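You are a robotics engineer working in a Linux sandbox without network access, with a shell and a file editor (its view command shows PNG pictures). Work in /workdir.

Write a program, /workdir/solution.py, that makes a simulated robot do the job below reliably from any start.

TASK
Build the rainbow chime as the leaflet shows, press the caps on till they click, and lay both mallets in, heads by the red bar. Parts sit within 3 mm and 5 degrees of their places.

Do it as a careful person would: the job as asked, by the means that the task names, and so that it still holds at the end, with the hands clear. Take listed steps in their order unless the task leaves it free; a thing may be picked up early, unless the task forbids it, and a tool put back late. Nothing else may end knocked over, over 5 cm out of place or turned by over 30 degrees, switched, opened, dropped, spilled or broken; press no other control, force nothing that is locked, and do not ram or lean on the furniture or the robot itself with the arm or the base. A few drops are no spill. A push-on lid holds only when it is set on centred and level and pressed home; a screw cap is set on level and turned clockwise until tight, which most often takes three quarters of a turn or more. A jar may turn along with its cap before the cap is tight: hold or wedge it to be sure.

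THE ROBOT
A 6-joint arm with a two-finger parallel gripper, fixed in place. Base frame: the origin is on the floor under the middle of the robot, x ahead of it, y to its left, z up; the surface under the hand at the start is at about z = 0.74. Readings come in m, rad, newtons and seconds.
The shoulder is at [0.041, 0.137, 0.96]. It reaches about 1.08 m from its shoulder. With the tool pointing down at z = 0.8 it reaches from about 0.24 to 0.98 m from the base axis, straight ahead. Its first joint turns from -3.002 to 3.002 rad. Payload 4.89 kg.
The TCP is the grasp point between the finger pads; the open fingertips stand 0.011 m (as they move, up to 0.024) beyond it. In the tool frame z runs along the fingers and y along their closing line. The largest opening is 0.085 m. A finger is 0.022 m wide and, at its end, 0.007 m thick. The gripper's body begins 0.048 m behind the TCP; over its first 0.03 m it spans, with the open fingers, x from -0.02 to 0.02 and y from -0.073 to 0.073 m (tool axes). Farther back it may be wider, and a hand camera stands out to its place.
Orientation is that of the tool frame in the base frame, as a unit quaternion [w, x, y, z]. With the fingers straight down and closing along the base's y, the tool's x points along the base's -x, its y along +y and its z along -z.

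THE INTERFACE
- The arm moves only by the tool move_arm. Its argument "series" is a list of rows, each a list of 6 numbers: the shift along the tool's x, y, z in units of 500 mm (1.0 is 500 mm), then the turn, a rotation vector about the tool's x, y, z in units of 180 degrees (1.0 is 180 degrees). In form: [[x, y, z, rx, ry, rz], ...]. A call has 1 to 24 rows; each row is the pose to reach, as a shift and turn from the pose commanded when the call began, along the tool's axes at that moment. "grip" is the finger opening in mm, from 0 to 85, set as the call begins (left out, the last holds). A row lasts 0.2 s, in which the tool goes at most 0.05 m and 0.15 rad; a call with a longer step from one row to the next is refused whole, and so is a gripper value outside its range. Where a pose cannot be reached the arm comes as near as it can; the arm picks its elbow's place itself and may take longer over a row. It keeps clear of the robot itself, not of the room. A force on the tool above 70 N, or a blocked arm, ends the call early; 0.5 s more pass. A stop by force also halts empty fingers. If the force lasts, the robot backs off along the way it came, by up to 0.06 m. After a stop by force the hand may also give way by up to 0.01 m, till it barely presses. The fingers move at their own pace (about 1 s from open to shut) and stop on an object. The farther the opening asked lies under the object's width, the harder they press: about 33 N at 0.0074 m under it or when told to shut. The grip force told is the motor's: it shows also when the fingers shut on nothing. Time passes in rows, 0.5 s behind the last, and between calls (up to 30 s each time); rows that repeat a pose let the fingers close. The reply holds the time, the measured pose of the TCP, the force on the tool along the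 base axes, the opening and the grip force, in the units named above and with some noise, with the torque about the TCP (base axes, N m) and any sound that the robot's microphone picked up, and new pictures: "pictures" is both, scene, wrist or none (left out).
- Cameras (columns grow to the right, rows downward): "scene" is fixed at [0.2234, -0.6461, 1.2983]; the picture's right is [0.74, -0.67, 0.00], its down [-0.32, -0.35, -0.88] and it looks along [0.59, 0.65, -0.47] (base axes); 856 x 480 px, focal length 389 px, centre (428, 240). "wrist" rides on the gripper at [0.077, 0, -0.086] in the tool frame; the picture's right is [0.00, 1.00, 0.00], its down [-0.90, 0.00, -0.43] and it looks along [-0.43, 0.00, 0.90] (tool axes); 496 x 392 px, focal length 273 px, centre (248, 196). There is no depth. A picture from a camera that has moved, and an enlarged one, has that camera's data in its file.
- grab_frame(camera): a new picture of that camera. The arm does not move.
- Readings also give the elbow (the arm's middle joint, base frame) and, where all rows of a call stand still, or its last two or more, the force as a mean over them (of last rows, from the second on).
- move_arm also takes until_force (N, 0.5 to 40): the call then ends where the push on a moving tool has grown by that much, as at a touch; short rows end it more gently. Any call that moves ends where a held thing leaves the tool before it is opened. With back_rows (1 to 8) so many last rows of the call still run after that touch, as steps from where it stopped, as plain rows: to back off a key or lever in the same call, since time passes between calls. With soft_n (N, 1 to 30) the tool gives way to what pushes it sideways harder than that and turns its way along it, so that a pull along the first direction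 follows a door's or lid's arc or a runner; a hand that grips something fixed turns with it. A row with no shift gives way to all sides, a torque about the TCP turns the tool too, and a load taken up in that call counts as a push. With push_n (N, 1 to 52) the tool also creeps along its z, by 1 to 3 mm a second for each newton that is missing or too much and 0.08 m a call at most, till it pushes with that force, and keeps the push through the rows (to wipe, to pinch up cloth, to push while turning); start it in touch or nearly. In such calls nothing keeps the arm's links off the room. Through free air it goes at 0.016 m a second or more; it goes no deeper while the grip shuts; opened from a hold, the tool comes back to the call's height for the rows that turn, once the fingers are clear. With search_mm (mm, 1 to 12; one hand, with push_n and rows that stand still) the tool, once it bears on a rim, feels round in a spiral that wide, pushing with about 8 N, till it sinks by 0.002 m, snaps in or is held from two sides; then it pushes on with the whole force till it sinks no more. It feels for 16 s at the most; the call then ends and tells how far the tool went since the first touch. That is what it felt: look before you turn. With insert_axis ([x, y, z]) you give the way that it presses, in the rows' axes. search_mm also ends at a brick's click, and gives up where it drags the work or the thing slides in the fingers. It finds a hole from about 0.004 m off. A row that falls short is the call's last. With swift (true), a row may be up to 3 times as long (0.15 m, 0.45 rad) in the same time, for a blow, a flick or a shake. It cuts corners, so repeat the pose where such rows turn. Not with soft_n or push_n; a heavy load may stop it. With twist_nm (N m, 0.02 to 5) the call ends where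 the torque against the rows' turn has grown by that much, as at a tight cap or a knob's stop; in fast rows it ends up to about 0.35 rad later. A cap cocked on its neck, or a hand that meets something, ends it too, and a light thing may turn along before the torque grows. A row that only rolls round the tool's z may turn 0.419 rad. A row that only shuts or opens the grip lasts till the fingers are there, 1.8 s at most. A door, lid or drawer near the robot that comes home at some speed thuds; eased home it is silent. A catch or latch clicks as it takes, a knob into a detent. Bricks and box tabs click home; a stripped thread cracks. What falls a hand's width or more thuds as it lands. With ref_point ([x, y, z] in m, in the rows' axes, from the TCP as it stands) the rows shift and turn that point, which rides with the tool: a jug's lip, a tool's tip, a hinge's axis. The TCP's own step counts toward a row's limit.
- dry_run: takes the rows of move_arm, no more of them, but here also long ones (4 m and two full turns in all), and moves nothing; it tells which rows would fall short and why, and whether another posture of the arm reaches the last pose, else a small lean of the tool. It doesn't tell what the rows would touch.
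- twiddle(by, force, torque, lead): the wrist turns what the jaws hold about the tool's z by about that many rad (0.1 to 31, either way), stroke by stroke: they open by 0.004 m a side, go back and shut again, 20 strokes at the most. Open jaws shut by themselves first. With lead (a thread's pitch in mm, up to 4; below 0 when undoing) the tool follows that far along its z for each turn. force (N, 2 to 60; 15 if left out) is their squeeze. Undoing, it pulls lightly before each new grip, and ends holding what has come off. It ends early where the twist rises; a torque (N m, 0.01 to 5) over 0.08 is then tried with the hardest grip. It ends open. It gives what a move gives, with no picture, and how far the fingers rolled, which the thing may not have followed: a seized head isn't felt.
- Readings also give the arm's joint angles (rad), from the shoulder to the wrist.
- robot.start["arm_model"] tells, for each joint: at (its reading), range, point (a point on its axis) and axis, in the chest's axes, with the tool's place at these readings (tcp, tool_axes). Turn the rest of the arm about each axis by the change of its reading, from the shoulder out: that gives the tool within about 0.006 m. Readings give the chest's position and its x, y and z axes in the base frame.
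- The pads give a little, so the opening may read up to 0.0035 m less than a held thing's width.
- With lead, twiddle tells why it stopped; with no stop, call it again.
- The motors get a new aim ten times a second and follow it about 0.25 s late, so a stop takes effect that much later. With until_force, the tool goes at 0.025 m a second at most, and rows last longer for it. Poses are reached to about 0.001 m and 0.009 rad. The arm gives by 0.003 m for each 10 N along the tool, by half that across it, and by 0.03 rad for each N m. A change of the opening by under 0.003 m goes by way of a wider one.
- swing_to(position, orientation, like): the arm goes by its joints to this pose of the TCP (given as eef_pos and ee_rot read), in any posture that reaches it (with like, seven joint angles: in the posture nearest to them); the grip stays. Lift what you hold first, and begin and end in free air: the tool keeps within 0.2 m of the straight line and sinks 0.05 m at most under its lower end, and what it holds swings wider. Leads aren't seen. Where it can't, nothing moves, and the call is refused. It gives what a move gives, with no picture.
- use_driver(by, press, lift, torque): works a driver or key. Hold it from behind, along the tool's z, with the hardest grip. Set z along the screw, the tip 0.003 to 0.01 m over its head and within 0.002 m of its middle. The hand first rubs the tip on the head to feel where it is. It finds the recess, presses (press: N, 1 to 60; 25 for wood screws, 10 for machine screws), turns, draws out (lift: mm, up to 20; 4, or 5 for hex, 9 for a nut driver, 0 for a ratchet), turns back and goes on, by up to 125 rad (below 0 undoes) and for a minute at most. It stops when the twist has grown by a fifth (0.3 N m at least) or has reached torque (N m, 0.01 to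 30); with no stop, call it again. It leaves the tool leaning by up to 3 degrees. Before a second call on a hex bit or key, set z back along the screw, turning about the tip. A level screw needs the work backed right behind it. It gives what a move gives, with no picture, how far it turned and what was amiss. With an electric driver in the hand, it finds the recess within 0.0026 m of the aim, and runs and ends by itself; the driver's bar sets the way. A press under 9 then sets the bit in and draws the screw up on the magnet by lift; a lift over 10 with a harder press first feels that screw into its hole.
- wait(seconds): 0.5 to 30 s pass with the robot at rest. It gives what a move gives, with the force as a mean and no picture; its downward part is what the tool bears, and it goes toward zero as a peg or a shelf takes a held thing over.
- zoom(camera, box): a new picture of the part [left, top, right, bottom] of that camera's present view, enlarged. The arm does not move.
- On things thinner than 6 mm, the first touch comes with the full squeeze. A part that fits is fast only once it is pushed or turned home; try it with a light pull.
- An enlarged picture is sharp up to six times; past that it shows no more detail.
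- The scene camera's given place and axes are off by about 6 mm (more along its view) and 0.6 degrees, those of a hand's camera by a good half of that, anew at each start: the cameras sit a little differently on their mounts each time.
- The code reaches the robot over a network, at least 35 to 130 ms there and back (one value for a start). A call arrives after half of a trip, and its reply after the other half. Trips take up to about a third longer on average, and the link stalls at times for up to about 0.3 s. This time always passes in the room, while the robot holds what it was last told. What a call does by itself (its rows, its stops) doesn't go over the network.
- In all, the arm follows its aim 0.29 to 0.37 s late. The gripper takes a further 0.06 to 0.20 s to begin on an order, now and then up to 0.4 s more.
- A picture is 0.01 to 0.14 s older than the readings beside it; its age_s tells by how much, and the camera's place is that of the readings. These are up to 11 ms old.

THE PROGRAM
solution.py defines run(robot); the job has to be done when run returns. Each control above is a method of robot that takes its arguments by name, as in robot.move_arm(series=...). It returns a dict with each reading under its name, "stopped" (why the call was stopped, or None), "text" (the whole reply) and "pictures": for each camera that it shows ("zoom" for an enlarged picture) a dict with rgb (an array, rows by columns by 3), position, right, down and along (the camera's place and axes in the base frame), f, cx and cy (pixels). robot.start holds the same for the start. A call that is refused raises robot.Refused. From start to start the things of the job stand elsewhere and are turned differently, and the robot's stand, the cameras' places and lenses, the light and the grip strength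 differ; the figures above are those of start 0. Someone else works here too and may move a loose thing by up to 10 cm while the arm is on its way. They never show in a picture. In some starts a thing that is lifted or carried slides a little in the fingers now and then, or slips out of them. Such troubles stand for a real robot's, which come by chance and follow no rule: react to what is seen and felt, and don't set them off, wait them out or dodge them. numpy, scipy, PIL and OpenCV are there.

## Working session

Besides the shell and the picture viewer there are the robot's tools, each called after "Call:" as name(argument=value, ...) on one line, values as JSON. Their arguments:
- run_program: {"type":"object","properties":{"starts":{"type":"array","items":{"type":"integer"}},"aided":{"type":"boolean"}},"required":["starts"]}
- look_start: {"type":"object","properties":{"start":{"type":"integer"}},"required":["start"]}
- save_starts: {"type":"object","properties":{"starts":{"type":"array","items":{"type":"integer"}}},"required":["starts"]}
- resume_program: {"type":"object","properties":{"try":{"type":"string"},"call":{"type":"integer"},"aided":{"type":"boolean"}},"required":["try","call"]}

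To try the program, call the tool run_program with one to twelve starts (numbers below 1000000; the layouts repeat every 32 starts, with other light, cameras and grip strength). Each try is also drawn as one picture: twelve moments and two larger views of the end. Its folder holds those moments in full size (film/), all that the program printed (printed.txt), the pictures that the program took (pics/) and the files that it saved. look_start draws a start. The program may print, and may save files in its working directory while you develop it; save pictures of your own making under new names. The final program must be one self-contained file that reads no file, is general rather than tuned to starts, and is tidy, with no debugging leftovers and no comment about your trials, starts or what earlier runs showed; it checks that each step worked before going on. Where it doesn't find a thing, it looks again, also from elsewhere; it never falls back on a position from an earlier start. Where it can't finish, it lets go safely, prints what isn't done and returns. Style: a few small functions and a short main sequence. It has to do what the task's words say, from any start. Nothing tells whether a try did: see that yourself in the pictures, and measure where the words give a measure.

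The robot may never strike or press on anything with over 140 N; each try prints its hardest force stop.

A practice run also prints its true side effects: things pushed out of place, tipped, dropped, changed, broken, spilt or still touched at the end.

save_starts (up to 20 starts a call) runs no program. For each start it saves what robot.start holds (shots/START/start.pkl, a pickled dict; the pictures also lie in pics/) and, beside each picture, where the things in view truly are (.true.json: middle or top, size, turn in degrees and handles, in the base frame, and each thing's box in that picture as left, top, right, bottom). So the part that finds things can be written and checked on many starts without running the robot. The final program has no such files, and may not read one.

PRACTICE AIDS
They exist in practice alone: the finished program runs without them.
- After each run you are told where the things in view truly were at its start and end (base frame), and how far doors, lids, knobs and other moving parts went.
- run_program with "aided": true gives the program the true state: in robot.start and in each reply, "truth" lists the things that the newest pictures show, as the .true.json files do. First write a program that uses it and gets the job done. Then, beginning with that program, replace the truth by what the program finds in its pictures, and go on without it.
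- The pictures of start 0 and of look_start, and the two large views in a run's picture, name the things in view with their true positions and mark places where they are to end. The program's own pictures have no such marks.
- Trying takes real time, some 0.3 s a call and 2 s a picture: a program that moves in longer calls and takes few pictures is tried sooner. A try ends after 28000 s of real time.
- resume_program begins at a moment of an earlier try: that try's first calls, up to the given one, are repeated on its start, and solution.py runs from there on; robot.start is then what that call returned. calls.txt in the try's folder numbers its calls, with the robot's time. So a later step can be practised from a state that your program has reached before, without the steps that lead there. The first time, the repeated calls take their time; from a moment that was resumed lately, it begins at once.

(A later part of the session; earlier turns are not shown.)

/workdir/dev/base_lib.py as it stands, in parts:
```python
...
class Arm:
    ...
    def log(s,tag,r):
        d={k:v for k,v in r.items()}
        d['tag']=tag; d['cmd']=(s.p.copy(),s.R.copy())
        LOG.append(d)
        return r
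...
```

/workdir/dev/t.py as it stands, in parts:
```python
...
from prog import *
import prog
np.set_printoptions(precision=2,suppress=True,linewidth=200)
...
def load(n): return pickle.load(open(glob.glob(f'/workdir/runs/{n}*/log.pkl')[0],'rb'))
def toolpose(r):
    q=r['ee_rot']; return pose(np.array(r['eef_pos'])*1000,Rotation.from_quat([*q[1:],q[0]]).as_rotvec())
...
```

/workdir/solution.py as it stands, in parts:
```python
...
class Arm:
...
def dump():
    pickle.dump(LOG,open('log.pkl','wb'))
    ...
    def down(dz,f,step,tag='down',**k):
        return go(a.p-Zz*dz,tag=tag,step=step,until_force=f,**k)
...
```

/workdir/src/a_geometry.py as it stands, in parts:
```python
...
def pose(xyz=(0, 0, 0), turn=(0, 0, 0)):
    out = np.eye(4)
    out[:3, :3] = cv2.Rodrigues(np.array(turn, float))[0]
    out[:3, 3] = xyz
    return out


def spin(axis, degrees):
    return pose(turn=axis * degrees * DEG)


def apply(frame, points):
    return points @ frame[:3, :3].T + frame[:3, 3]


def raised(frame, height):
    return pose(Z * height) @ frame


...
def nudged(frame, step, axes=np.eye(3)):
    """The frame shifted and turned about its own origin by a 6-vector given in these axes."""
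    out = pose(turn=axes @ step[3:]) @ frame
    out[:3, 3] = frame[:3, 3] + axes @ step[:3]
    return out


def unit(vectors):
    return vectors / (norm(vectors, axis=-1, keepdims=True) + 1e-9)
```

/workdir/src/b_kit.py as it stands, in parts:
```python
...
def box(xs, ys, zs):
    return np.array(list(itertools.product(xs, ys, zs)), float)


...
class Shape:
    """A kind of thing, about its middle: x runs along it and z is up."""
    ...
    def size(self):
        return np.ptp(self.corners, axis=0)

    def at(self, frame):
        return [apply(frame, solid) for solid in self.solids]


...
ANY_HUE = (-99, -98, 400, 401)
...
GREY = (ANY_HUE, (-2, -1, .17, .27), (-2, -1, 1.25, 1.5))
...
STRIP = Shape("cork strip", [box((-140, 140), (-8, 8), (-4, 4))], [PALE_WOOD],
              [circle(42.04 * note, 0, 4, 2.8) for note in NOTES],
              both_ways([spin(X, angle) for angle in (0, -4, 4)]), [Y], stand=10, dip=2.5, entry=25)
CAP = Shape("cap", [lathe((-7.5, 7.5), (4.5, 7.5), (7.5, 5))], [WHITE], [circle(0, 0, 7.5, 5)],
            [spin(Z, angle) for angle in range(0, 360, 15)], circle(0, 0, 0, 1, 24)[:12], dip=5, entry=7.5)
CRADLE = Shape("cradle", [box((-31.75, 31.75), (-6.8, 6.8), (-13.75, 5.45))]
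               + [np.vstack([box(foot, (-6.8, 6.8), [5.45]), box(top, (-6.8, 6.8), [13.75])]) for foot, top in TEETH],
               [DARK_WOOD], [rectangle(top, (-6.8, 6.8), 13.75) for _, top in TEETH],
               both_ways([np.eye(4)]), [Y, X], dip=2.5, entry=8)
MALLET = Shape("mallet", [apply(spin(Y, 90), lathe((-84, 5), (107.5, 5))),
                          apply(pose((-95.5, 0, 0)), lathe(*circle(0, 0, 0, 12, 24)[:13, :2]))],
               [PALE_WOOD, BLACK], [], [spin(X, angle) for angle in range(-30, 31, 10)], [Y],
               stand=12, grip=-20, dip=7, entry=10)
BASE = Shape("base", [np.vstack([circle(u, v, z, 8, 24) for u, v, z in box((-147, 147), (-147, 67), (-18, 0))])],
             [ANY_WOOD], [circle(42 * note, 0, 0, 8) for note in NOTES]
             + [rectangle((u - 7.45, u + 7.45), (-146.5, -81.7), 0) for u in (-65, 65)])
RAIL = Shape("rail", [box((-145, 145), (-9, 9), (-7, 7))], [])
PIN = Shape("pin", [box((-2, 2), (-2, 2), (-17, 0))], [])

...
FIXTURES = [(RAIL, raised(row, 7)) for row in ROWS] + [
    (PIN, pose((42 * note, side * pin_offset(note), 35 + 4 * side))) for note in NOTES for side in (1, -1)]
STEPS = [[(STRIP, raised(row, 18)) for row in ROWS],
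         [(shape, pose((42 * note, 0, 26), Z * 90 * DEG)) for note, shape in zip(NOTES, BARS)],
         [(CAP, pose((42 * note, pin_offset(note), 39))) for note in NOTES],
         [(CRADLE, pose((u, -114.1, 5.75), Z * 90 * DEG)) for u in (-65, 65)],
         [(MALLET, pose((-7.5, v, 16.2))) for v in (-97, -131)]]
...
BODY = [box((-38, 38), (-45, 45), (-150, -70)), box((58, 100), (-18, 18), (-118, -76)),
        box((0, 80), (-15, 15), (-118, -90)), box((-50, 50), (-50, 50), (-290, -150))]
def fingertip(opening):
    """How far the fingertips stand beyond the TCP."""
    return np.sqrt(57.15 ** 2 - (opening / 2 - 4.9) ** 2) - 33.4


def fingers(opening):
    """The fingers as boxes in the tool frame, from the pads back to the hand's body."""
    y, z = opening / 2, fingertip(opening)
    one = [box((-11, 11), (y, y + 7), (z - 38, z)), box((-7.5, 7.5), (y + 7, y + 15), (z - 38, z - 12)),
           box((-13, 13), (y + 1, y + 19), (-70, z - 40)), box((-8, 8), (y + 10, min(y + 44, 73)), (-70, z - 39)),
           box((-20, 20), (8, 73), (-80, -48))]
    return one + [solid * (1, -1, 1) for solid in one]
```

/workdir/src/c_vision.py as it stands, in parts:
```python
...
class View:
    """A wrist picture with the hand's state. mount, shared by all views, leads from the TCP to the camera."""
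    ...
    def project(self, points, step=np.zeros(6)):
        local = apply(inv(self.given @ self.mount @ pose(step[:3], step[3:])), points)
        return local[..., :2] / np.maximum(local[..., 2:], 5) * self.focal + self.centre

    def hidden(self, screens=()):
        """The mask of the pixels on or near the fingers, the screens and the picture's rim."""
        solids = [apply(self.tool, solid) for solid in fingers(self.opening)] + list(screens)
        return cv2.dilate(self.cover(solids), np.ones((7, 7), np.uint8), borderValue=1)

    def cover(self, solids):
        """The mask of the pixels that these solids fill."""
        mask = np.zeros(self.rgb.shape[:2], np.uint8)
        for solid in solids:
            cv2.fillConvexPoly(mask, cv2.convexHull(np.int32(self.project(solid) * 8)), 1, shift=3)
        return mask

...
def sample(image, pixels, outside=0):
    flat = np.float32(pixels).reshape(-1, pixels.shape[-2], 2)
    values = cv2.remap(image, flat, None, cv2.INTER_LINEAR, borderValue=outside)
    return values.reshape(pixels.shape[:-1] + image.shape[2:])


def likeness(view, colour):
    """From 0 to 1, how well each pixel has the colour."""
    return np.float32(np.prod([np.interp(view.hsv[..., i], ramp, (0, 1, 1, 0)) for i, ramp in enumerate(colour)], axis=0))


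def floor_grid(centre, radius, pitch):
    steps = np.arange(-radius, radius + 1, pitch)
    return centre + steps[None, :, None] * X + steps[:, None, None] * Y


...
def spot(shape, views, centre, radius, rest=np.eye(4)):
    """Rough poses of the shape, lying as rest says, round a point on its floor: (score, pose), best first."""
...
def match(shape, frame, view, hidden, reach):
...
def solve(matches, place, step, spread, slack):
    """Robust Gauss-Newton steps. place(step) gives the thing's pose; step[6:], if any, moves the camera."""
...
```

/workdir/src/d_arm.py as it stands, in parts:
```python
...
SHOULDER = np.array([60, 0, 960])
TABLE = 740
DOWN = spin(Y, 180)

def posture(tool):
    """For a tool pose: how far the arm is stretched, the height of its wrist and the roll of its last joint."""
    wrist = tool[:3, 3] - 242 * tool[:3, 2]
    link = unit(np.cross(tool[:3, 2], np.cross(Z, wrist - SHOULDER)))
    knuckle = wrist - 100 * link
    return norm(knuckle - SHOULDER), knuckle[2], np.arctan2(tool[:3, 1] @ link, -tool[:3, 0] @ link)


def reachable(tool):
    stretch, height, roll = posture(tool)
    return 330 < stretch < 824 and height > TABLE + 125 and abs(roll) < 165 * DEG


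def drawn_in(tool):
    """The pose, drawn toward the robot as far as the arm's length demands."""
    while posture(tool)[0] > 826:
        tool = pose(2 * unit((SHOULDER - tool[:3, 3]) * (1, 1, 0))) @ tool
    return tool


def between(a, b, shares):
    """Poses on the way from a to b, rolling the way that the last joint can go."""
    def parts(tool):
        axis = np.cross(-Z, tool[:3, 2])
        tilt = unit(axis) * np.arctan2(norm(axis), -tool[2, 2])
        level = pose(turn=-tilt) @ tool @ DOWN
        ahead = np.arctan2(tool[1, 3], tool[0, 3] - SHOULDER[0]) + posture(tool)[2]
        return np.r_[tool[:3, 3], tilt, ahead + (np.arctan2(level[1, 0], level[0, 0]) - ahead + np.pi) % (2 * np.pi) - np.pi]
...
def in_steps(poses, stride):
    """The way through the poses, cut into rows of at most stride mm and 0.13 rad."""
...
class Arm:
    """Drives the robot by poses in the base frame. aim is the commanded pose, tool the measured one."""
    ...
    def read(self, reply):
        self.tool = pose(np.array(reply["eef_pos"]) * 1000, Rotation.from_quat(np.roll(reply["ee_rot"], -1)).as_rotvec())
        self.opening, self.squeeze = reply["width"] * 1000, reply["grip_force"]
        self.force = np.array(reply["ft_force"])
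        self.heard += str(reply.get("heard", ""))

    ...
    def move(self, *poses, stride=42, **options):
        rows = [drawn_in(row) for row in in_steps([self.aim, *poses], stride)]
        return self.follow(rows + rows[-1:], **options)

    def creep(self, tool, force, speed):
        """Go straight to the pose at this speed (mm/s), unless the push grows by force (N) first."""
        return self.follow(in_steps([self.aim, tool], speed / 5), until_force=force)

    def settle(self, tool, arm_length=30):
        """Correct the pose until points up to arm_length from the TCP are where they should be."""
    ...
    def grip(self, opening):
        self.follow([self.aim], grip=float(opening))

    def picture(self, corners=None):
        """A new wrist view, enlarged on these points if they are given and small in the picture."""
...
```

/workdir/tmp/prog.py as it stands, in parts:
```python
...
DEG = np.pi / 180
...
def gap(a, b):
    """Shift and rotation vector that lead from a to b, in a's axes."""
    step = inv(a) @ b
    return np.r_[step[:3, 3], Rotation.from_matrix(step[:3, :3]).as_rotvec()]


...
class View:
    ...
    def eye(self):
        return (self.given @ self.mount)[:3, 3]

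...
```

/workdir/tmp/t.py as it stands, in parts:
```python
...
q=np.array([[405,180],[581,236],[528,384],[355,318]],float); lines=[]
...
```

```bash
cd /workdir; python - <<'E'
import pickle,numpy as np
m=pickle.load(open('runs/006_start1/log.pkl','rb'))[0]['arm_model']
P=np.array(m['point'])*1000; n=np.array(m['axis'][1]); P0=P-P[0]
print('lateral',P0@n); flat=P0-np.outer(P0@n,n)
print(np.linalg.norm(np.diff(flat,axis=0),axis=1), np.linalg.norm(np.array(m['tcp'])*1000-P[6]))
s=open('src/d_arm.py').read()
a=s.index('def posture'); b=s.index('def reachable')
s=s[:a]+'''def posture(tool):
    """For a tool pose: how far the arm is stretched, the height of its wrist, its heading and its last joint."""
    wrist = tool[:3, 3] - 242 * tool[:3, 2] - SHOULDER
    heading = np.arctan2(wrist[1], wrist[0]) - np.arcsin(min(134 / norm(wrist[:2]), 1))
    across = np.array([-np.sin(heading), np.cos(heading), 0])
    link = unit(np.cross(tool[:3, 2], across))
    knuckle = wrist - 100 * link - 134 * across
    return norm(knuckle), knuckle[2] + SHOULDER[2], heading, np.arctan2(-tool[:3, 1] @ link, -tool[:3, 0] @ link)


'''+s[b:]
s=s.replace("stretch, height, roll = posture(tool)","stretch, height, _, roll = posture(tool)")
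s=s.replace("ahead = np.arctan2(tool[1, 3], tool[0, 3] - SHOULDER[0]) + posture(tool)[2]","ahead = posture(tool)[2] - posture(tool)[3]")
s=s.replace("np.arctan2(-tool[:3, 1] @ link,","np.arctan2(tool[:3, 1] @ link,")
open('src/d_arm.py','w').write(s)
E
cat > dev/t7.py <<'E'
from t import *
for n in ('007','003','006_start0'):
    L=[r for r in load(n) if 'eef_pos' in r]
    P=np.array([posture(toolpose(r)) for r in L]); q=np.array([r['joint angles'] for r in L])
    print(n,'roll-q6',np.degrees(abs(P[:,3]-q[:,6]).max()),'head',np.degrees(abs(P[:,2]-q[:,0]).max()),'stretch max',P[:,0].max())
    c=np.polyfit(np.cos(q[:,3]),P[:,0]**2,1); print(np.sqrt(c.sum()),abs(np.sqrt(np.polyval(c,np.cos(q[:,3])))-P[:,0]).max())
a=pose((700,-200,860))@spin(Z,130)@DOWN; b=pose((700,200,860))@spin(Z,-130)@DOWN@spin(Y,20)
print(np.degrees([posture(x)[3] for x in in_steps([a,b],42)]).round(), abs(in_steps([a,b],42)[-1]-b).max())
for lean in (0,10,20,30,35,45):
    print(lean,max(r for r in range(900,1200) if posture(pose((r,0,765))@DOWN@spin(Y,-lean))[0]<818),end='; ')
E
cd dev; python t7.py
```

```text
lateral [  0.      137.9628  137.9628    6.9792    7.02344 133.97968 133.90024]
[3.86089424e-02 0.00000000e+00 4.24940940e+02 3.91968708e+02
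 2.11024455e-02 1.41367973e+02] 142.1001407458839
007 roll-q6 0.14903508600491286 head 0.10279665297328139 stretch max 808.6850752146238
816.9390220928186 0.6959195191461731
003 roll-q6 0.16994968478054506 head 0.09331202625092005 stretch max 754.5375157712184
817.0022141141684 0.5235263109047992
006_start0 roll-q6 0.0975739491850049 head 0.07329839502490619 stretch max 703.1946149577698
816.4689837539208 0.343488240514489
[-139. -118.  -98.  -77.  -57.  -36.  -15.    6.   26.   47.   69.   90.  111.  132.] 9.59050450166643e-10
0 986; 10 1027; 20 1064; 30 1094; 35 1107; 45 1124; 
```

```bash
cd /workdir; sed -i 's/return 330 < stretch < 824/return 330 < stretch < 809/; s/while posture(tool)\[0\] > 826/while posture(tool)[0] > 811/' src/d_arm.py
cat >> src/b_kit.py <<'E'
E
python - <<'E'
s=open('/workdir/src/b_kit.py').read()
s=s.replace('''PIN = Shape(''','''LEAFLET_FOOT = Shape("leaflet", [box((-210, 210), (-15, 15), (0, 1))], [(ANY_HUE, (-2, -1, .3, .45), (1.1, 1.35, 8, 9))])
LEAFLET = Shape("leaflet", [box((-220, 220), (0, 300), (0, 1))], [])
PIN = Shape(''')
open('/workdir/src/b_kit.py','w').write(s)
E
cat > src/e_plan.py <<'E'


# ---------------------------------------------------------------- choosing grasps

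LEANS = [sign * angle for angle in (6, 12, 18, 24, 30, 35, 40, 45, 55) for sign in (1, -1)] + [0]
ROLLS = [sign * angle for angle in (4, 8, 12, 16, 20, 25) for sign in (1, -1)] + [0]


def cloud(shape, frame, pitch=5):
    """Points spread over the shape's upper faces."""
    def steps(values):
        return np.linspace(values.min(), values.max(), int(np.ptp(values) / pitch) + 2)
    return apply(frame, np.vstack([box(steps(s[:, 0]), steps(s[:, 1]), [s[:, 2].max()]) for s in shape.solids]))


def clearance(tool, solids, points):
    """How far the boxes round these solids of the tool frame keep from the points."""
    local = apply(inv(tool), points[norm(points - tool[:3, 3], axis=1) < 330])
    return min(np.maximum(solid.min(0) - local, local - solid.max(0)).max(1).min(initial=99) for solid in solids)


def lowest(tool, solids):
    return apply(tool, np.vstack(solids))[:, 2].min()


@dataclass
class Grasp:
    hold: np.ndarray    # the part's pose in the tool frame
    jaw: np.ndarray     # the closing line in the part's frame
    width: float
    cost: float = 0

    def hand(self, play):
        return fingers(self.width)[:1] + fingers(self.width + play) + BODY


def grasps(shape, frame):
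    """All the ways to hold the part as it lies, the plainest first."""
    middle, top = apply(frame, shape.grip * X), np.ptp(apply(frame, shape.solids[0] * (shape.size[0] < 80, 1, 1))[:, 2]) / 2
    found = []
    for jaw in np.vstack([shape.jaws, -np.array(shape.jaws)]):
        closing, width, level = frame[:3, :3] @ jaw, np.ptp(shape.solids[0] @ jaw), np.eye(4)
        if abs(closing[2]) > .55:
            continue
        along = unit(np.cross(Z, closing))
        level[:3, :3] = np.c_[along, closing, np.cross(along, closing)]
        for lean, roll, less in itertools.product(LEANS, [0] if shape is CAP else ROLLS, (0, 2, 4)):
            tool = level @ spin(X, roll) @ spin(Y, lean)
            slope = tool[2, 0]
            corner = -np.clip(16 * slope, -8, 8)
            depth = shape.dip - less - (11 - abs(corner)) * abs(slope)
            if depth + top - abs(tool[2, 1]) * width / 2 > 3:
                tool[:3, 3] = middle - Z * depth - tool[:3, :3] @ (corner, 0, fingertip(width))
                cost = (lean / 18) ** 2 + (roll / (15 if shape is MALLET else 7)) ** 2 + less ** 2 / 5 + (width > 40) * 6
                found.append(Grasp(inv(tool) @ frame, jaw, width, cost))
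    return sorted(found, key=lambda grasp: grasp.cost)


def awkwardness(tool):
    return (posture(tool)[3] / 2) ** 2 + 8 * (1 + tool[2, 2]) + max(posture(tool)[0] - 795, 0) / 10
E
cat > src/f_job.py <<'E'


# ---------------------------------------------------------------- the bench: what is where

SURVEY = [(520, -32, 0), (520, 0, 0), (520, 32, 0), (700, 26, 0), (700, 0, 0), (700, -26, 0),
          (800, -28, 20), (800, -12, 20), (800, 18, 20)]    # the hand's distance, heading and outward lean
SIGHTS = [(0, 0, 0), (0, 22, 0), (-55, 10, -14), (-100, 0, 12), (-40, -8, 14),
          (40, -8, -14), (100, 0, -12), (55, 10, 14)]       # the hand's yaw, lean and sideways lean
MIDDLE = np.array([780, 0, TABLE])


class Unfinished(Exception):
    pass


class Bench:
    def __init__(self, arm):
        self.arm, self.base, self.leaflet = arm, None, np.zeros((0, 3))
        self.views, self.hints, self.done = [], {}, []

    @property
    def table(self):
        return TABLE if self.base is None else self.base[2, 3] - 18

    def built(self):
        return [(shape, self.base @ place) for shape, place in FIXTURES + self.done]

    def screens(self):
        return [solid for shape, frame in self.built() for solid in shape.at(frame)]

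    def obstacles(self):
        return np.vstack([self.leaflet, cloud(BASE, self.base)] + [cloud(*thing) for thing in self.built()])

    def is_free(self, tool, hand, obstacles):
        return reachable(tool) and lowest(tool, hand) > self.table + 1 and clearance(tool, hand, obstacles) > .5

    # ---- moving about

    def travel(self, tool, load=(), **options):
        """Go to above the pose, over the things on the table and round the leaflet."""
        hand = fingers(self.arm.opening) + BODY + list(load)
        ends = [drawn_in(raised(end, max(self.table + 78 - lowest(end, hand), 0))) for end in (self.arm.aim, tool)]
        room = min([30] + [clearance(end, hand, self.leaflet) - 3 for end in ends])
        shares = np.linspace(0, 1, 9)
        for bulge in range(0, 300, 30):
            way = [drawn_in(pose(-X * bulge * min(1, 4 * share, 4 - 4 * share)) @ step)
                   for share, step in zip(shares, between(*ends, shares))]
            if min(clearance(step, hand, self.leaflet) for step in way) > room:
                break
        if ends[0][2, 3] > self.arm.aim[2, 3] + 5 and not self.arm.move(ends[0]):
            return False
        return self.arm.move(*(way if bulge else ends)[1:], **options)

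    def outlook(self, point, distance, sights, load=()):
        """The first tool pose that shows the point from this far, in reach and clear of the leaflet."""
        for yaw, lean, side in sights:
            tool = spin(Z, np.arctan2(point[1], point[0]) / DEG + yaw) @ DOWN @ spin(Y, -lean) @ spin(X, side)
            tool[:3, 3] = point - tool[:3, :3] @ (np.array([77, 0, -86]) + distance * np.array([-.24, 0, .97]))
            if reachable(tool) and clearance(tool, fingers(85) + BODY + list(load), self.leaflet) > 25:
                return tool

    def look(self, point, distance, yaw=0, load=()):
        sights = [(yaw + turn, lean, 0) for turn in (0, 25, -25, 60, -60) for lean in (0, 10, 20, 30, 40)]
        tool = self.outlook(point, distance, sights, load)
        if tool is not None:
            self.travel(tool, load, **({} if load else {"grip": 85}))
        return self.arm.picture()

    # ---- the first look round

    def survey(self):
        self.views = []
        for distance, heading, lean in SURVEY:
            self.travel(spin(Z, heading) @ pose((distance, 0, 1060)) @ DOWN @ spin(Y, -lean), grip=85)
            self.views.append(self.arm.picture())

    def find_base(self, views, centre, radius, load=()):
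        """Spot the base in the views and measure it from nearer."""
        for _, guess in spot(BASE, views, centre, radius)[:2]:
            view = self.look(apply(guess, -40 * Y), 340, load=load)
            held = [apply(view.tool, solid) for solid in load]
            fits = []
            for self.base in guess, guess @ pose(-80 * Y, Z * np.pi):
                fits.append(fit(BASE, [view], self.base, (8, 8, 6, .5, .5, 3), screens=held + self.screens(), tries=30))
            self.base, support = max(fits, key=lambda item: item[1])
            note("base", show(self.base), [round(f[1], 2) for f in fits])  #D
            if support > .45:
                return
        raise Unfinished("the base was not found")

    def find_leaflet(self):
        """The leaflet stands behind the base; unless it is seen, it is taken to stand right against it."""
        behind = np.array([apply(self.base, BASE.corners)[:, 0].max() + 35, self.base[1, 3], self.table])
        seen = [frame for _, frame in spot(LEAFLET_FOOT, self.views, behind, 100) if abs(frame[1, 0]) > .9]
        foot = seen[0] if seen else pose(behind, Z * 90 * DEG)
        foot = foot @ spin(Z, 180 * (foot[0, 1] < 0))
        self.leaflet = cloud(LEAFLET, foot @ pose(-15 * Y, X * 70 * DEG), 15)
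        note("leaflet", len(seen), show(foot))  #D

    def calibrate(self):
        """Find the camera's true mount from views of the base at many angles."""
        seen = []
        for sight in SIGHTS:
            tool = self.outlook(apply(self.base, -25 * Y), 240, [sight, (sight[0], sight[1] + 15, sight[2])])
            if tool is not None:
                self.travel(tool)
                view = self.arm.picture()
                frame, support = fit(BASE, [view], self.base, (5, 5, 4, .7, .7, 1), screens=self.screens(), tries=40)
                note("calib", sight, show(frame), round(support, 2))  #D
                if support > .45:
                    seen.append(match(BASE, frame, view, view.hidden(self.screens()), 2))
        if len(seen) < 4:
            raise Unfinished("the camera could not be checked on the base")
        level = pose(self.base[:3, 3], Z * np.arctan2(self.base[1, 0], self.base[0, 0]))
        step, spread = np.zeros(12), np.array([9, 9, 9, 1e-3, 1e-3, .03] + [9] * 3 + [.02] * 3)
        for slack in (20, 5, 1, .4, .4):
            step = solve(seen, lambda s: nudged(level, s[:6]), step, spread, slack)
        self.base = nudged(level, step[:6])
        self.arm.mount[:] = self.arm.mount @ pose(step[6:9], step[9:])
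        miss = np.concatenate([((m["view"].project(apply(self.base, m["points"])) - m["edges"]) * m["normals"]).sum(1) for m in seen])  #D
        note("mount", step[6:9], step[9:] * 1e3, "base", show(self.base), "median px", np.median(abs(miss)))  #D

    def check_base(self, load):
        """Measure the base again from where the hand is. False if it had to be looked for."""
        view = self.arm.picture()
        screens = self.screens() + [apply(view.tool, solid) for solid in load]
        frame, support = fit(BASE, [view], self.base, (1, 1, .1, .02, .02, .2), screens=screens, tries=12, enough=.55)
        note("base check", gap(self.base, frame) / np.repeat([1, DEG], 3), round(support, 2))  #D
        if support > .4:
            self.base = frame
            return True
        centre = apply(self.base, -40 * Y) * (1, 1, 0) + Z * self.table
        self.find_base([self.look(centre, 420, load=load)], centre, 160, load)
        return False

    # ---- finding a loose part

    def candidates(self, shape, views, centre, radius):
        """Rough poses of the parts of this shape that are not built in yet."""
        floor = np.r_[centre[:2], self.table + shape.stand]
        taken = [frame[:3, 3] for other, frame in self.built() if other is shape]
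        found = [(score, frame) for score, frame in spot(shape, views, floor, radius)
                 if all(norm((frame[:3, 3] - place)[:2]) > 15 for place in taken)]
        note("spot", shape.name, [(round(s, 2), *f[:2, 3].round()) for s, f in found[:10]])  #D
        return [frame for _, frame in found]

    def inspect(self, shape, point):
        """Look at the point from near. Gives the pose of the loose part there and the views of it, or None."""
        wide = self.look(point, max(220, 1.2 * shape.size[0]))
        guesses = self.candidates(shape, [wide], point, 40)[:4]
        for guess in sorted(guesses, key=lambda frame: norm(frame[:2, 3] - point[:2]) > 20):
            close = self.arm.picture(apply(guess, shape.corners))
            frame, support = fit(shape, [close], guess, (2, 2, 3, 1, 1, 4), tries=20)
            note("inspect", shape.name, show(frame), round(support, 2))  #D
            if support > .4:
                return frame, wide, close

    def find(self, shape):
        """Find a loose part: where it was last seen, then round there, then anywhere."""
        hints = self.hints.setdefault(shape, [])
        for fresh in (False, True):
            if not hints:
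                if fresh:
                    self.survey()
                left = sum(other is shape for step in STEPS for other, _ in step) - sum(other is shape for other, _ in self.done)
                found = self.candidates(shape, self.views, MIDDLE, 560)[:left]
                hints += sorted((frame[:3, 3] for frame in found), key=lambda point: norm(point[:2]))
            while hints:
                point = hints.pop(0)
                found = self.inspect(shape, point)
                for frame in [] if found else self.candidates(shape, [self.look(point, 400)], point, 170)[:3]:
                    found = found or self.inspect(shape, frame[:3, 3])
                if found:
                    hints[:] = [other for other in hints if norm(other - found[0][:3, 3]) > 20]
                    return found
        raise Unfinished(f"no loose {shape.name} was found")

    # ---- handling a part

    def clutter(self, shape, frame, view):
        """Points over whatever is not bare table round the part."""
        grid = floor_grid(np.r_[frame[:2, 3], self.table + 8], 140, 4).reshape(-1, 3)
        own = cv2.dilate(view.cover(shape.at(frame)), np.ones((9, 9), np.uint8))
        filled = (likeness(view, GREY) < .4) & (own == 0) & (view.hidden() == 0)
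        return grid[sample(np.uint8(filled), view.project(grid)) > 0] + Z * 14

    def seat(self, shape, grasp, goal, obstacles):
        """The handiest turn of the goal in which the hand can set the part there: (cost, pose), or None."""
        options = []
        for turn in shape.turns:
            tool = goal @ turn @ inv(grasp.hold)
            if reachable(raised(tool, shape.entry + 8)):
                options.append((awkwardness(tool) + (shape is STRIP) * 20 * abs(turn[2, 1]), tool, goal @ turn))
        for cost, tool, frame in sorted(options, key=lambda option: option[0]):
            if self.is_free(tool, grasp.hand(7), obstacles):
                return cost, frame

    def plan(self, shape, frame, goal, clutter):
        """The best grasp that works both where the part lies and at the goal, or None."""
        obstacles, best, least = self.obstacles(), None, np.inf
        for grasp in grasps(shape, frame):
            tool = frame @ inv(grasp.hold)
            if grasp.cost > least:
                break
            if not (reachable(tool) and reachable(raised(tool, 20))):
                continue
            cost = grasp.cost + awkwardness(tool)
            if cost < least and self.is_free(tool, grasp.hand(12), obstacles):
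                cost += np.clip(8 - clearance(tool, grasp.hand(12), clutter), 0, 12) ** 2 / 15
                seat = self.seat(shape, grasp, goal, obstacles) if cost < least else None
                if seat and cost + seat[0] < least:
                    best, least = grasp, cost + seat[0]
        return best

    def take(self, shape, frame, view, grasp):
        """Grip the part and lift it. False if it was not there or is not held."""
        arm, back = self.arm, pose(-Z * (shape.size[2] + 20))
        tool = frame @ inv(grasp.hold)
        if not (self.travel(tool @ back, grip=grasp.width + 12) and arm.creep(tool @ back, 10, 25)):
            return False
        near = arm.picture(apply(frame, shape.corners))
        again, support = fit(shape, [near], frame, (2, 2, 2, 1, 1, 2), tries=8, enough=.55)
        both, agreed = fit(shape, [view, near], again, (2, 2, 3, 2, 2, 2))
        note("pregrasp", gap(frame, again)[:3], round(support, 2), gap(frame, both) / np.repeat([1, DEG], 3), round(agreed, 2))  #D
        if support < .35:
            return False
        tool = (both if agreed > .8 * support else again) @ inv(grasp.hold)
        arm.move(tool @ back)
        if not arm.creep(tool, 10, 20):
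            note("blocked on the way down", gap(tool, arm.tool)[:3])  #D
            arm.move(tool @ back)
            return False
        arm.settle(tool, 0)
        arm.grip(0)
        grasp.hold = pose(gap(arm.tool, tool)[:3] * (1, 0, 1)) @ grasp.hold
        note("gripped", round(arm.opening, 1), arm.squeeze, gap(tool, arm.tool)[:3])  #D
        if not -4 < arm.opening - grasp.width < 6:
            arm.grip(grasp.width + 12)
            return False
        return arm.creep(raised(tool, 20), 15, 25) and self.measure(shape, grasp)

    def measure(self, shape, grasp):
        """Update the part's pose in the fingers from a picture. False if it is not seen there."""
        arm = self.arm
        if arm.opening < grasp.width - 5:
            return False
        view = arm.picture(apply(arm.tool @ grasp.hold, shape.corners))
        closing = grasp.hold[:3, :3] @ grasp.jaw
        square = nudged(grasp.hold, np.r_[0, 0, 0, np.cross(closing, Y * np.sign(closing[1]))])
        fits = [fit(shape, [view], arm.tool @ hold, (1.5, .6, 1, 1.5, 1.5, .5), arm.tool[:3, :3], tries=4)
                for hold in [square] + [grasp.hold] * int(abs(closing[1]) < .999)]
        frame, support = max(fits, key=lambda item: item[1])
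        if support < .65:
            view = arm.picture(apply(arm.tool @ grasp.hold, shape.corners * 1.5))
            slid = fit(shape, [view], frame, (6, .6, 4, 2, 10, .5), arm.tool[:3, :3], tries=60, enough=.65)
            note("wide hold", round(support, 2), round(slid[1], 2))  #D
            frame, support = slid if slid[1] > support + .06 else (frame, support)
        note("hold", gap(pose(), inv(arm.tool) @ frame @ inv(grasp.hold))[3:] / DEG, (inv(arm.tool) @ frame - grasp.hold)[:3, 3], [round(f[1], 2) for f in fits], round(support, 2), round(arm.opening, 1))  #D
        grasp.hold = inv(arm.tool) @ frame
        return support > .3

    def insert(self, shape, grasp, goal, offset):
        """Lower the held part from over its seat. True if it went all the way down."""
        arm, tool = self.arm, pose(offset) @ goal @ inv(grasp.hold)
        arm.move(raised(tool, shape.entry + 2), stride=1.5)
        arm.settle(raised(tool, shape.entry + 2), shape.size[0] / 2)
        note("entry", gap(raised(tool, shape.entry + 2), arm.tool) / np.repeat([1, DEG], 3))  #D
        arm.heard = ""
        arm.creep(raised(tool, -4), 6, 5)
        note("sunk", arm.tool[:3, 3] - tool[:3, 3], arm.force, arm.heard)  #D
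        if shape is CAP and arm.tool[2, 3] - tool[2, 3] < 4.5:
            for force in (14, 24):
                if "snap" not in arm.heard:
                    arm.creep(raised(tool, -force * .7), force, 4)
                    note("pressed", arm.tool[:3, 3] - tool[:3, 3], arm.force, arm.heard)  #D
            return "snap" in arm.heard
        return arm.tool[2, 3] - tool[2, 3] < (4 if shape is MALLET else 2.5)

    def put(self, shape, grasp, place):
        """Carry the held part to its place on the base and seat it. False if that failed."""
        arm = self.arm
        for offset in np.array([(0, 0, 0), (0, 0, 0), (1, 0, 0), (-1, 0, 0), (0, 1, 0), (0, -1, 0)]):
            seat = self.seat(shape, grasp, self.base @ place, self.obstacles())
            if seat is None:
                return False
            turned = inv(self.base) @ seat[1]
            if not self.travel(raised(seat[1] @ inv(grasp.hold), shape.entry + 12), shape.at(grasp.hold)) and arm.opening < grasp.width - 5:
                return False
            if not self.check_base(shape.at(grasp.hold)):
                continue
            arm.creep(raised(self.base @ turned @ inv(grasp.hold), shape.entry + 9), 8, 25)
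            if not self.measure(shape, grasp):
                return False
            if self.insert(shape, grasp, self.base @ turned, offset):
                return True
            arm.move(raised(arm.aim, shape.entry + 5), stride=5)
        return False

    def let_go(self, grasp):
        self.arm.grip(grasp.width + 7)
        self.arm.move(raised(self.arm.aim, 35), stride=12)

    def is_seated(self, shape, place):
        goal = self.base @ place
        view = self.arm.picture(apply(goal, shape.corners))
        frame, support = fit(shape, [view], goal, (1.5, 1.5, .7, 1, 1, 1), tries=8, enough=.55)
        miss = gap(goal, frame)
        note("seated", miss / np.repeat([1, DEG], 3), round(support, 2))  #D
        return True

    def fill(self, shape, place):
        """Fetch a part of this shape and build it in at the place."""
        for _ in range(5):
            frame, wide, close = self.find(shape)
            grasp = self.plan(shape, frame, self.base @ place, self.clutter(shape, frame, wide))
            if grasp is None:
                raise Unfinished(f"the {shape.name} cannot be gripped")
            note("plan", shape.name, show(frame @ inv(grasp.hold) @ DOWN), round(grasp.cost, 1), grasp.width)  #D
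            if self.take(shape, frame, close, grasp) and self.put(shape, grasp, place):
                self.let_go(grasp)
                if self.is_seated(shape, place):
                    self.done.append((shape, place))
                    return
            note("TROUBLE", shape.name, self.arm.opening, show(self.arm.tool @ DOWN))  #D
            if self.arm.squeeze > 5 and self.arm.opening > 4:
                raise Unfinished("still holding")
            self.hints[shape].insert(0, np.r_[self.arm.tool[:2, 3], self.table + 10])
        raise Unfinished(f"the {shape.name} would not go in")


def run(robot):
    bench = Bench(Arm(robot))
    try:
        bench.survey()
        bench.find_base(bench.views, MIDDLE, 350)
        bench.find_leaflet()
        bench.calibrate()
        bench.find_leaflet()
        for step in STEPS:
            for shape, place in step:
                bench.fill(shape, place)
    except Unfinished as reason:
        print("Not done:", reason)
    bench.look(apply(bench.base, -40 * Y), 340)
E
cat > dev/tail.py <<'E'


# ---- development only
import pickle, time, traceback, sys
np.set_printoptions(precision=2, suppress=True, linewidth=250, legacy='1.25')
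LOG, NOTES_, FITS, STATE = [], [], [], {'t': 0, 'pics': 0}
def show(T):
    return np.r_[T[:3, 3], Rotation.from_matrix(T[:3, :3]).as_euler('xyz', degrees=True)].round(1)
def note(*a):
    NOTES_.append(f"{STATE['t']:6.1f} c{len(LOG) - 1} p{STATE['pics'] - 1} " + ' '.join(str(x) for x in a))
_view_init = View.__init__
def _vi(self, *a):
    _view_init(self, *a); self.id = STATE['pics'] - 1
View.__init__ = _vi
_fit = fit
def fit(shape, views, guess, spread, axes=np.eye(3), screens=(), **k):
    out = _fit(shape, views, guess, spread, axes, screens, **k)
    FITS.append(dict(shape=shape.name, views=[v.id for v in views], guess=guess, spread=spread, axes=axes, screens=list(screens), k=k, out=out,
                     mount=views[0].mount.copy(), by=sys._getframe(1).f_code.co_name))
    return out
class Spy:
    def __init__(s, robot):
        s.r, s.start, s.Refused = robot, robot.start, robot.Refused
        s.keep('start', {}, robot.start)
    def keep(s, name, k, r):
        d = {a: b for a, b in r.items() if a not in ('pictures', 'text')}
        d['call'], d['args'] = name, k
        d['pictures'] = {c: {**p, 'rgb': cv2.imencode('.png', p['rgb'])[1]} for c, p in r.get('pictures', {}).items() if c != 'scene'}
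        STATE['pics'] += len(d['pictures']); STATE['t'] = r.get('clock', STATE['t']); LOG.append(d)
        if r.get('stopped') and 'as much as was asked' not in r['stopped']: note('STOP', r['stopped'][:150])
        if r.get('heard') and r['heard'] != 'snap': note('HEARD', r['heard'])
    def __getattr__(s, name):
        def call(**k):
            r = getattr(s.r, name)(**k); s.keep(name, k, r); return r
        return call
_run = run
def run(robot):
    t = time.process_time()
    try: _run(Spy(robot))
    except Exception: note('CRASH', traceback.format_exc()); print(traceback.format_exc()[-600:])
    finally:
        note('end cpu', round(time.process_time() - t))
        pickle.dump((LOG, FITS), open('log.pkl', 'wb')); open('notes.txt', 'w').write('\n'.join(NOTES_) + '\n')
        print('troubles', sum('TROUBLE' in n for n in NOTES_), 'calls', len(LOG))
E
cat > dev/build.py <<'E'
import glob,sys
src=''.join(open(f).read() for f in sorted(glob.glob('/workdir/src/*.py')))
if len(sys.argv)>1 and sys.argv[1]=='final':
    src=''.join(l for l in src.splitlines(True) if not l.rstrip().endswith('#D'))
else:
    src+=open('/workdir/dev/tail.py').read()
    for f in sys.argv[1:]: src+=open(f).read()
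open('/workdir/solution.py','w').write(src); compile(src,'solution.py','exec'); print(len(src.splitlines()),'lines')
E
sed -i 's/^import prog$/import prog\nprog.note=lambda *a: print(*a) if VERB else None\nVERB=0/' dev/t.py; echo 'prog.show=show' >> dev/t.py
cat > dev/t8.py <<'E'
from t import *
import t
# planner on the true layouts
class A: opening=85
for s in range(16):
    T=[]
    for f in glob.glob(f'/workdir/shots/{s}/pics/*.true.json'):
        j=json.load(open(f)); T+= j if isinstance(j,list) else j.get('things',j)
    for d in glob.glob(f'/workdir/runs/006_start{s}/log.pkl'):
        for r in pickle.load(open(d,'rb')): T+=r.get('truth',[])
    T=list({(x['name'],tuple(x['centre'])):x for x in T}.values())
    b=[x for x in T if x['name']=='chime base'][0]
    B=Bench(A()); B.base=pose((*np.array(b['centre'][:2])*1000,758),Z*b['yaw']*DEG)@pose((0,40,0))
    foot=pose((apply(B.base,BASE.corners)[:,0].max()+35,B.base[1,3],740),Z*-90*DEG); B.leaflet=cloud(LEAFLET,foot@pose(-15*Y,X*70*DEG),15)
    out=''; t0=time.time()
    for step in STEPS:
        for i,(shape,place) in enumerate(step):
            key={'cap':'pin cap','cradle':'mallet cradle','mallet':'chime mallet','cork strip':'cork strip'}.get(shape.name,shape.name.split()[0]+' chime')
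            c=[x for x in T if x['name'].startswith(key)]
            if c and (i<len(c) or 'bar' in shape.name):
                x=c[i%len(c)]; fr=pose(np.array(x['centre'])*1000,Z*(x['yaw']+90*(shape is CRADLE))*DEG)
                g=B.plan(shape,fr,B.base@place,np.zeros((0,3)))
                if g is None: out+=f' {shape.name[:3]}:NONE'
                elif g.cost>.01:
                    tl=fr@inv(g.hold); out+=f' {shape.name[:3]}:l{np.degrees(np.arcsin(tl[2,0])):.0f},r{np.degrees(np.arcsin(tl[2,1])):.0f},w{g.width:.0f}'
            B.done.append((shape,place))
    print(s,f'{time.time()-t0:.0f}s',out)
E
cd dev; python t8.py
```

```text
0 2s  yel:l-12,r-8,w25 blu:l-0,r-4,w25
1 2s 
2 4s  yel:l-12,r-4,w25 cap:l-6,r0,w15 cap:l-18,r-0,w15
3 9s  cap:NONE cap:l-18,r-0,w15
4 3s  cap:l-12,r0,w15
5 3s  yel:l-6,r-8,w25 cap:l-12,r-0,w15 cra:l-30,r-4,w64
6 3s 
7 4s  cap:l-12,r0,w15
8 3s  mal:l-0,r-4,w10
9 2s  yel:l6,r-4,w25 cap:l-6,r0,w15 cap:l-40,r-0,w15
10 2s 
11 4s  yel:l-18,r-8,w25 blu:l-6,r-4,w25 cap:l-18,r-0,w15
12 3s  cap:l-18,r0,w15 cap:l-12,r0,w15 cap:l-18,r-0,w15
13 2s  cap:l6,r-0,w15
14 4s  cor:l6,r0,w16 yel:l6,r12,w25 blu:l0,r-4,w25 cap:l-24,r0,w15 cap:l-24,r-0,w15 cap:l-12,r-0,w15 cap:l-6,r-0,w15
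15 2s  yel:l0,r8,w25 cap:l-6,r-0,w15
```

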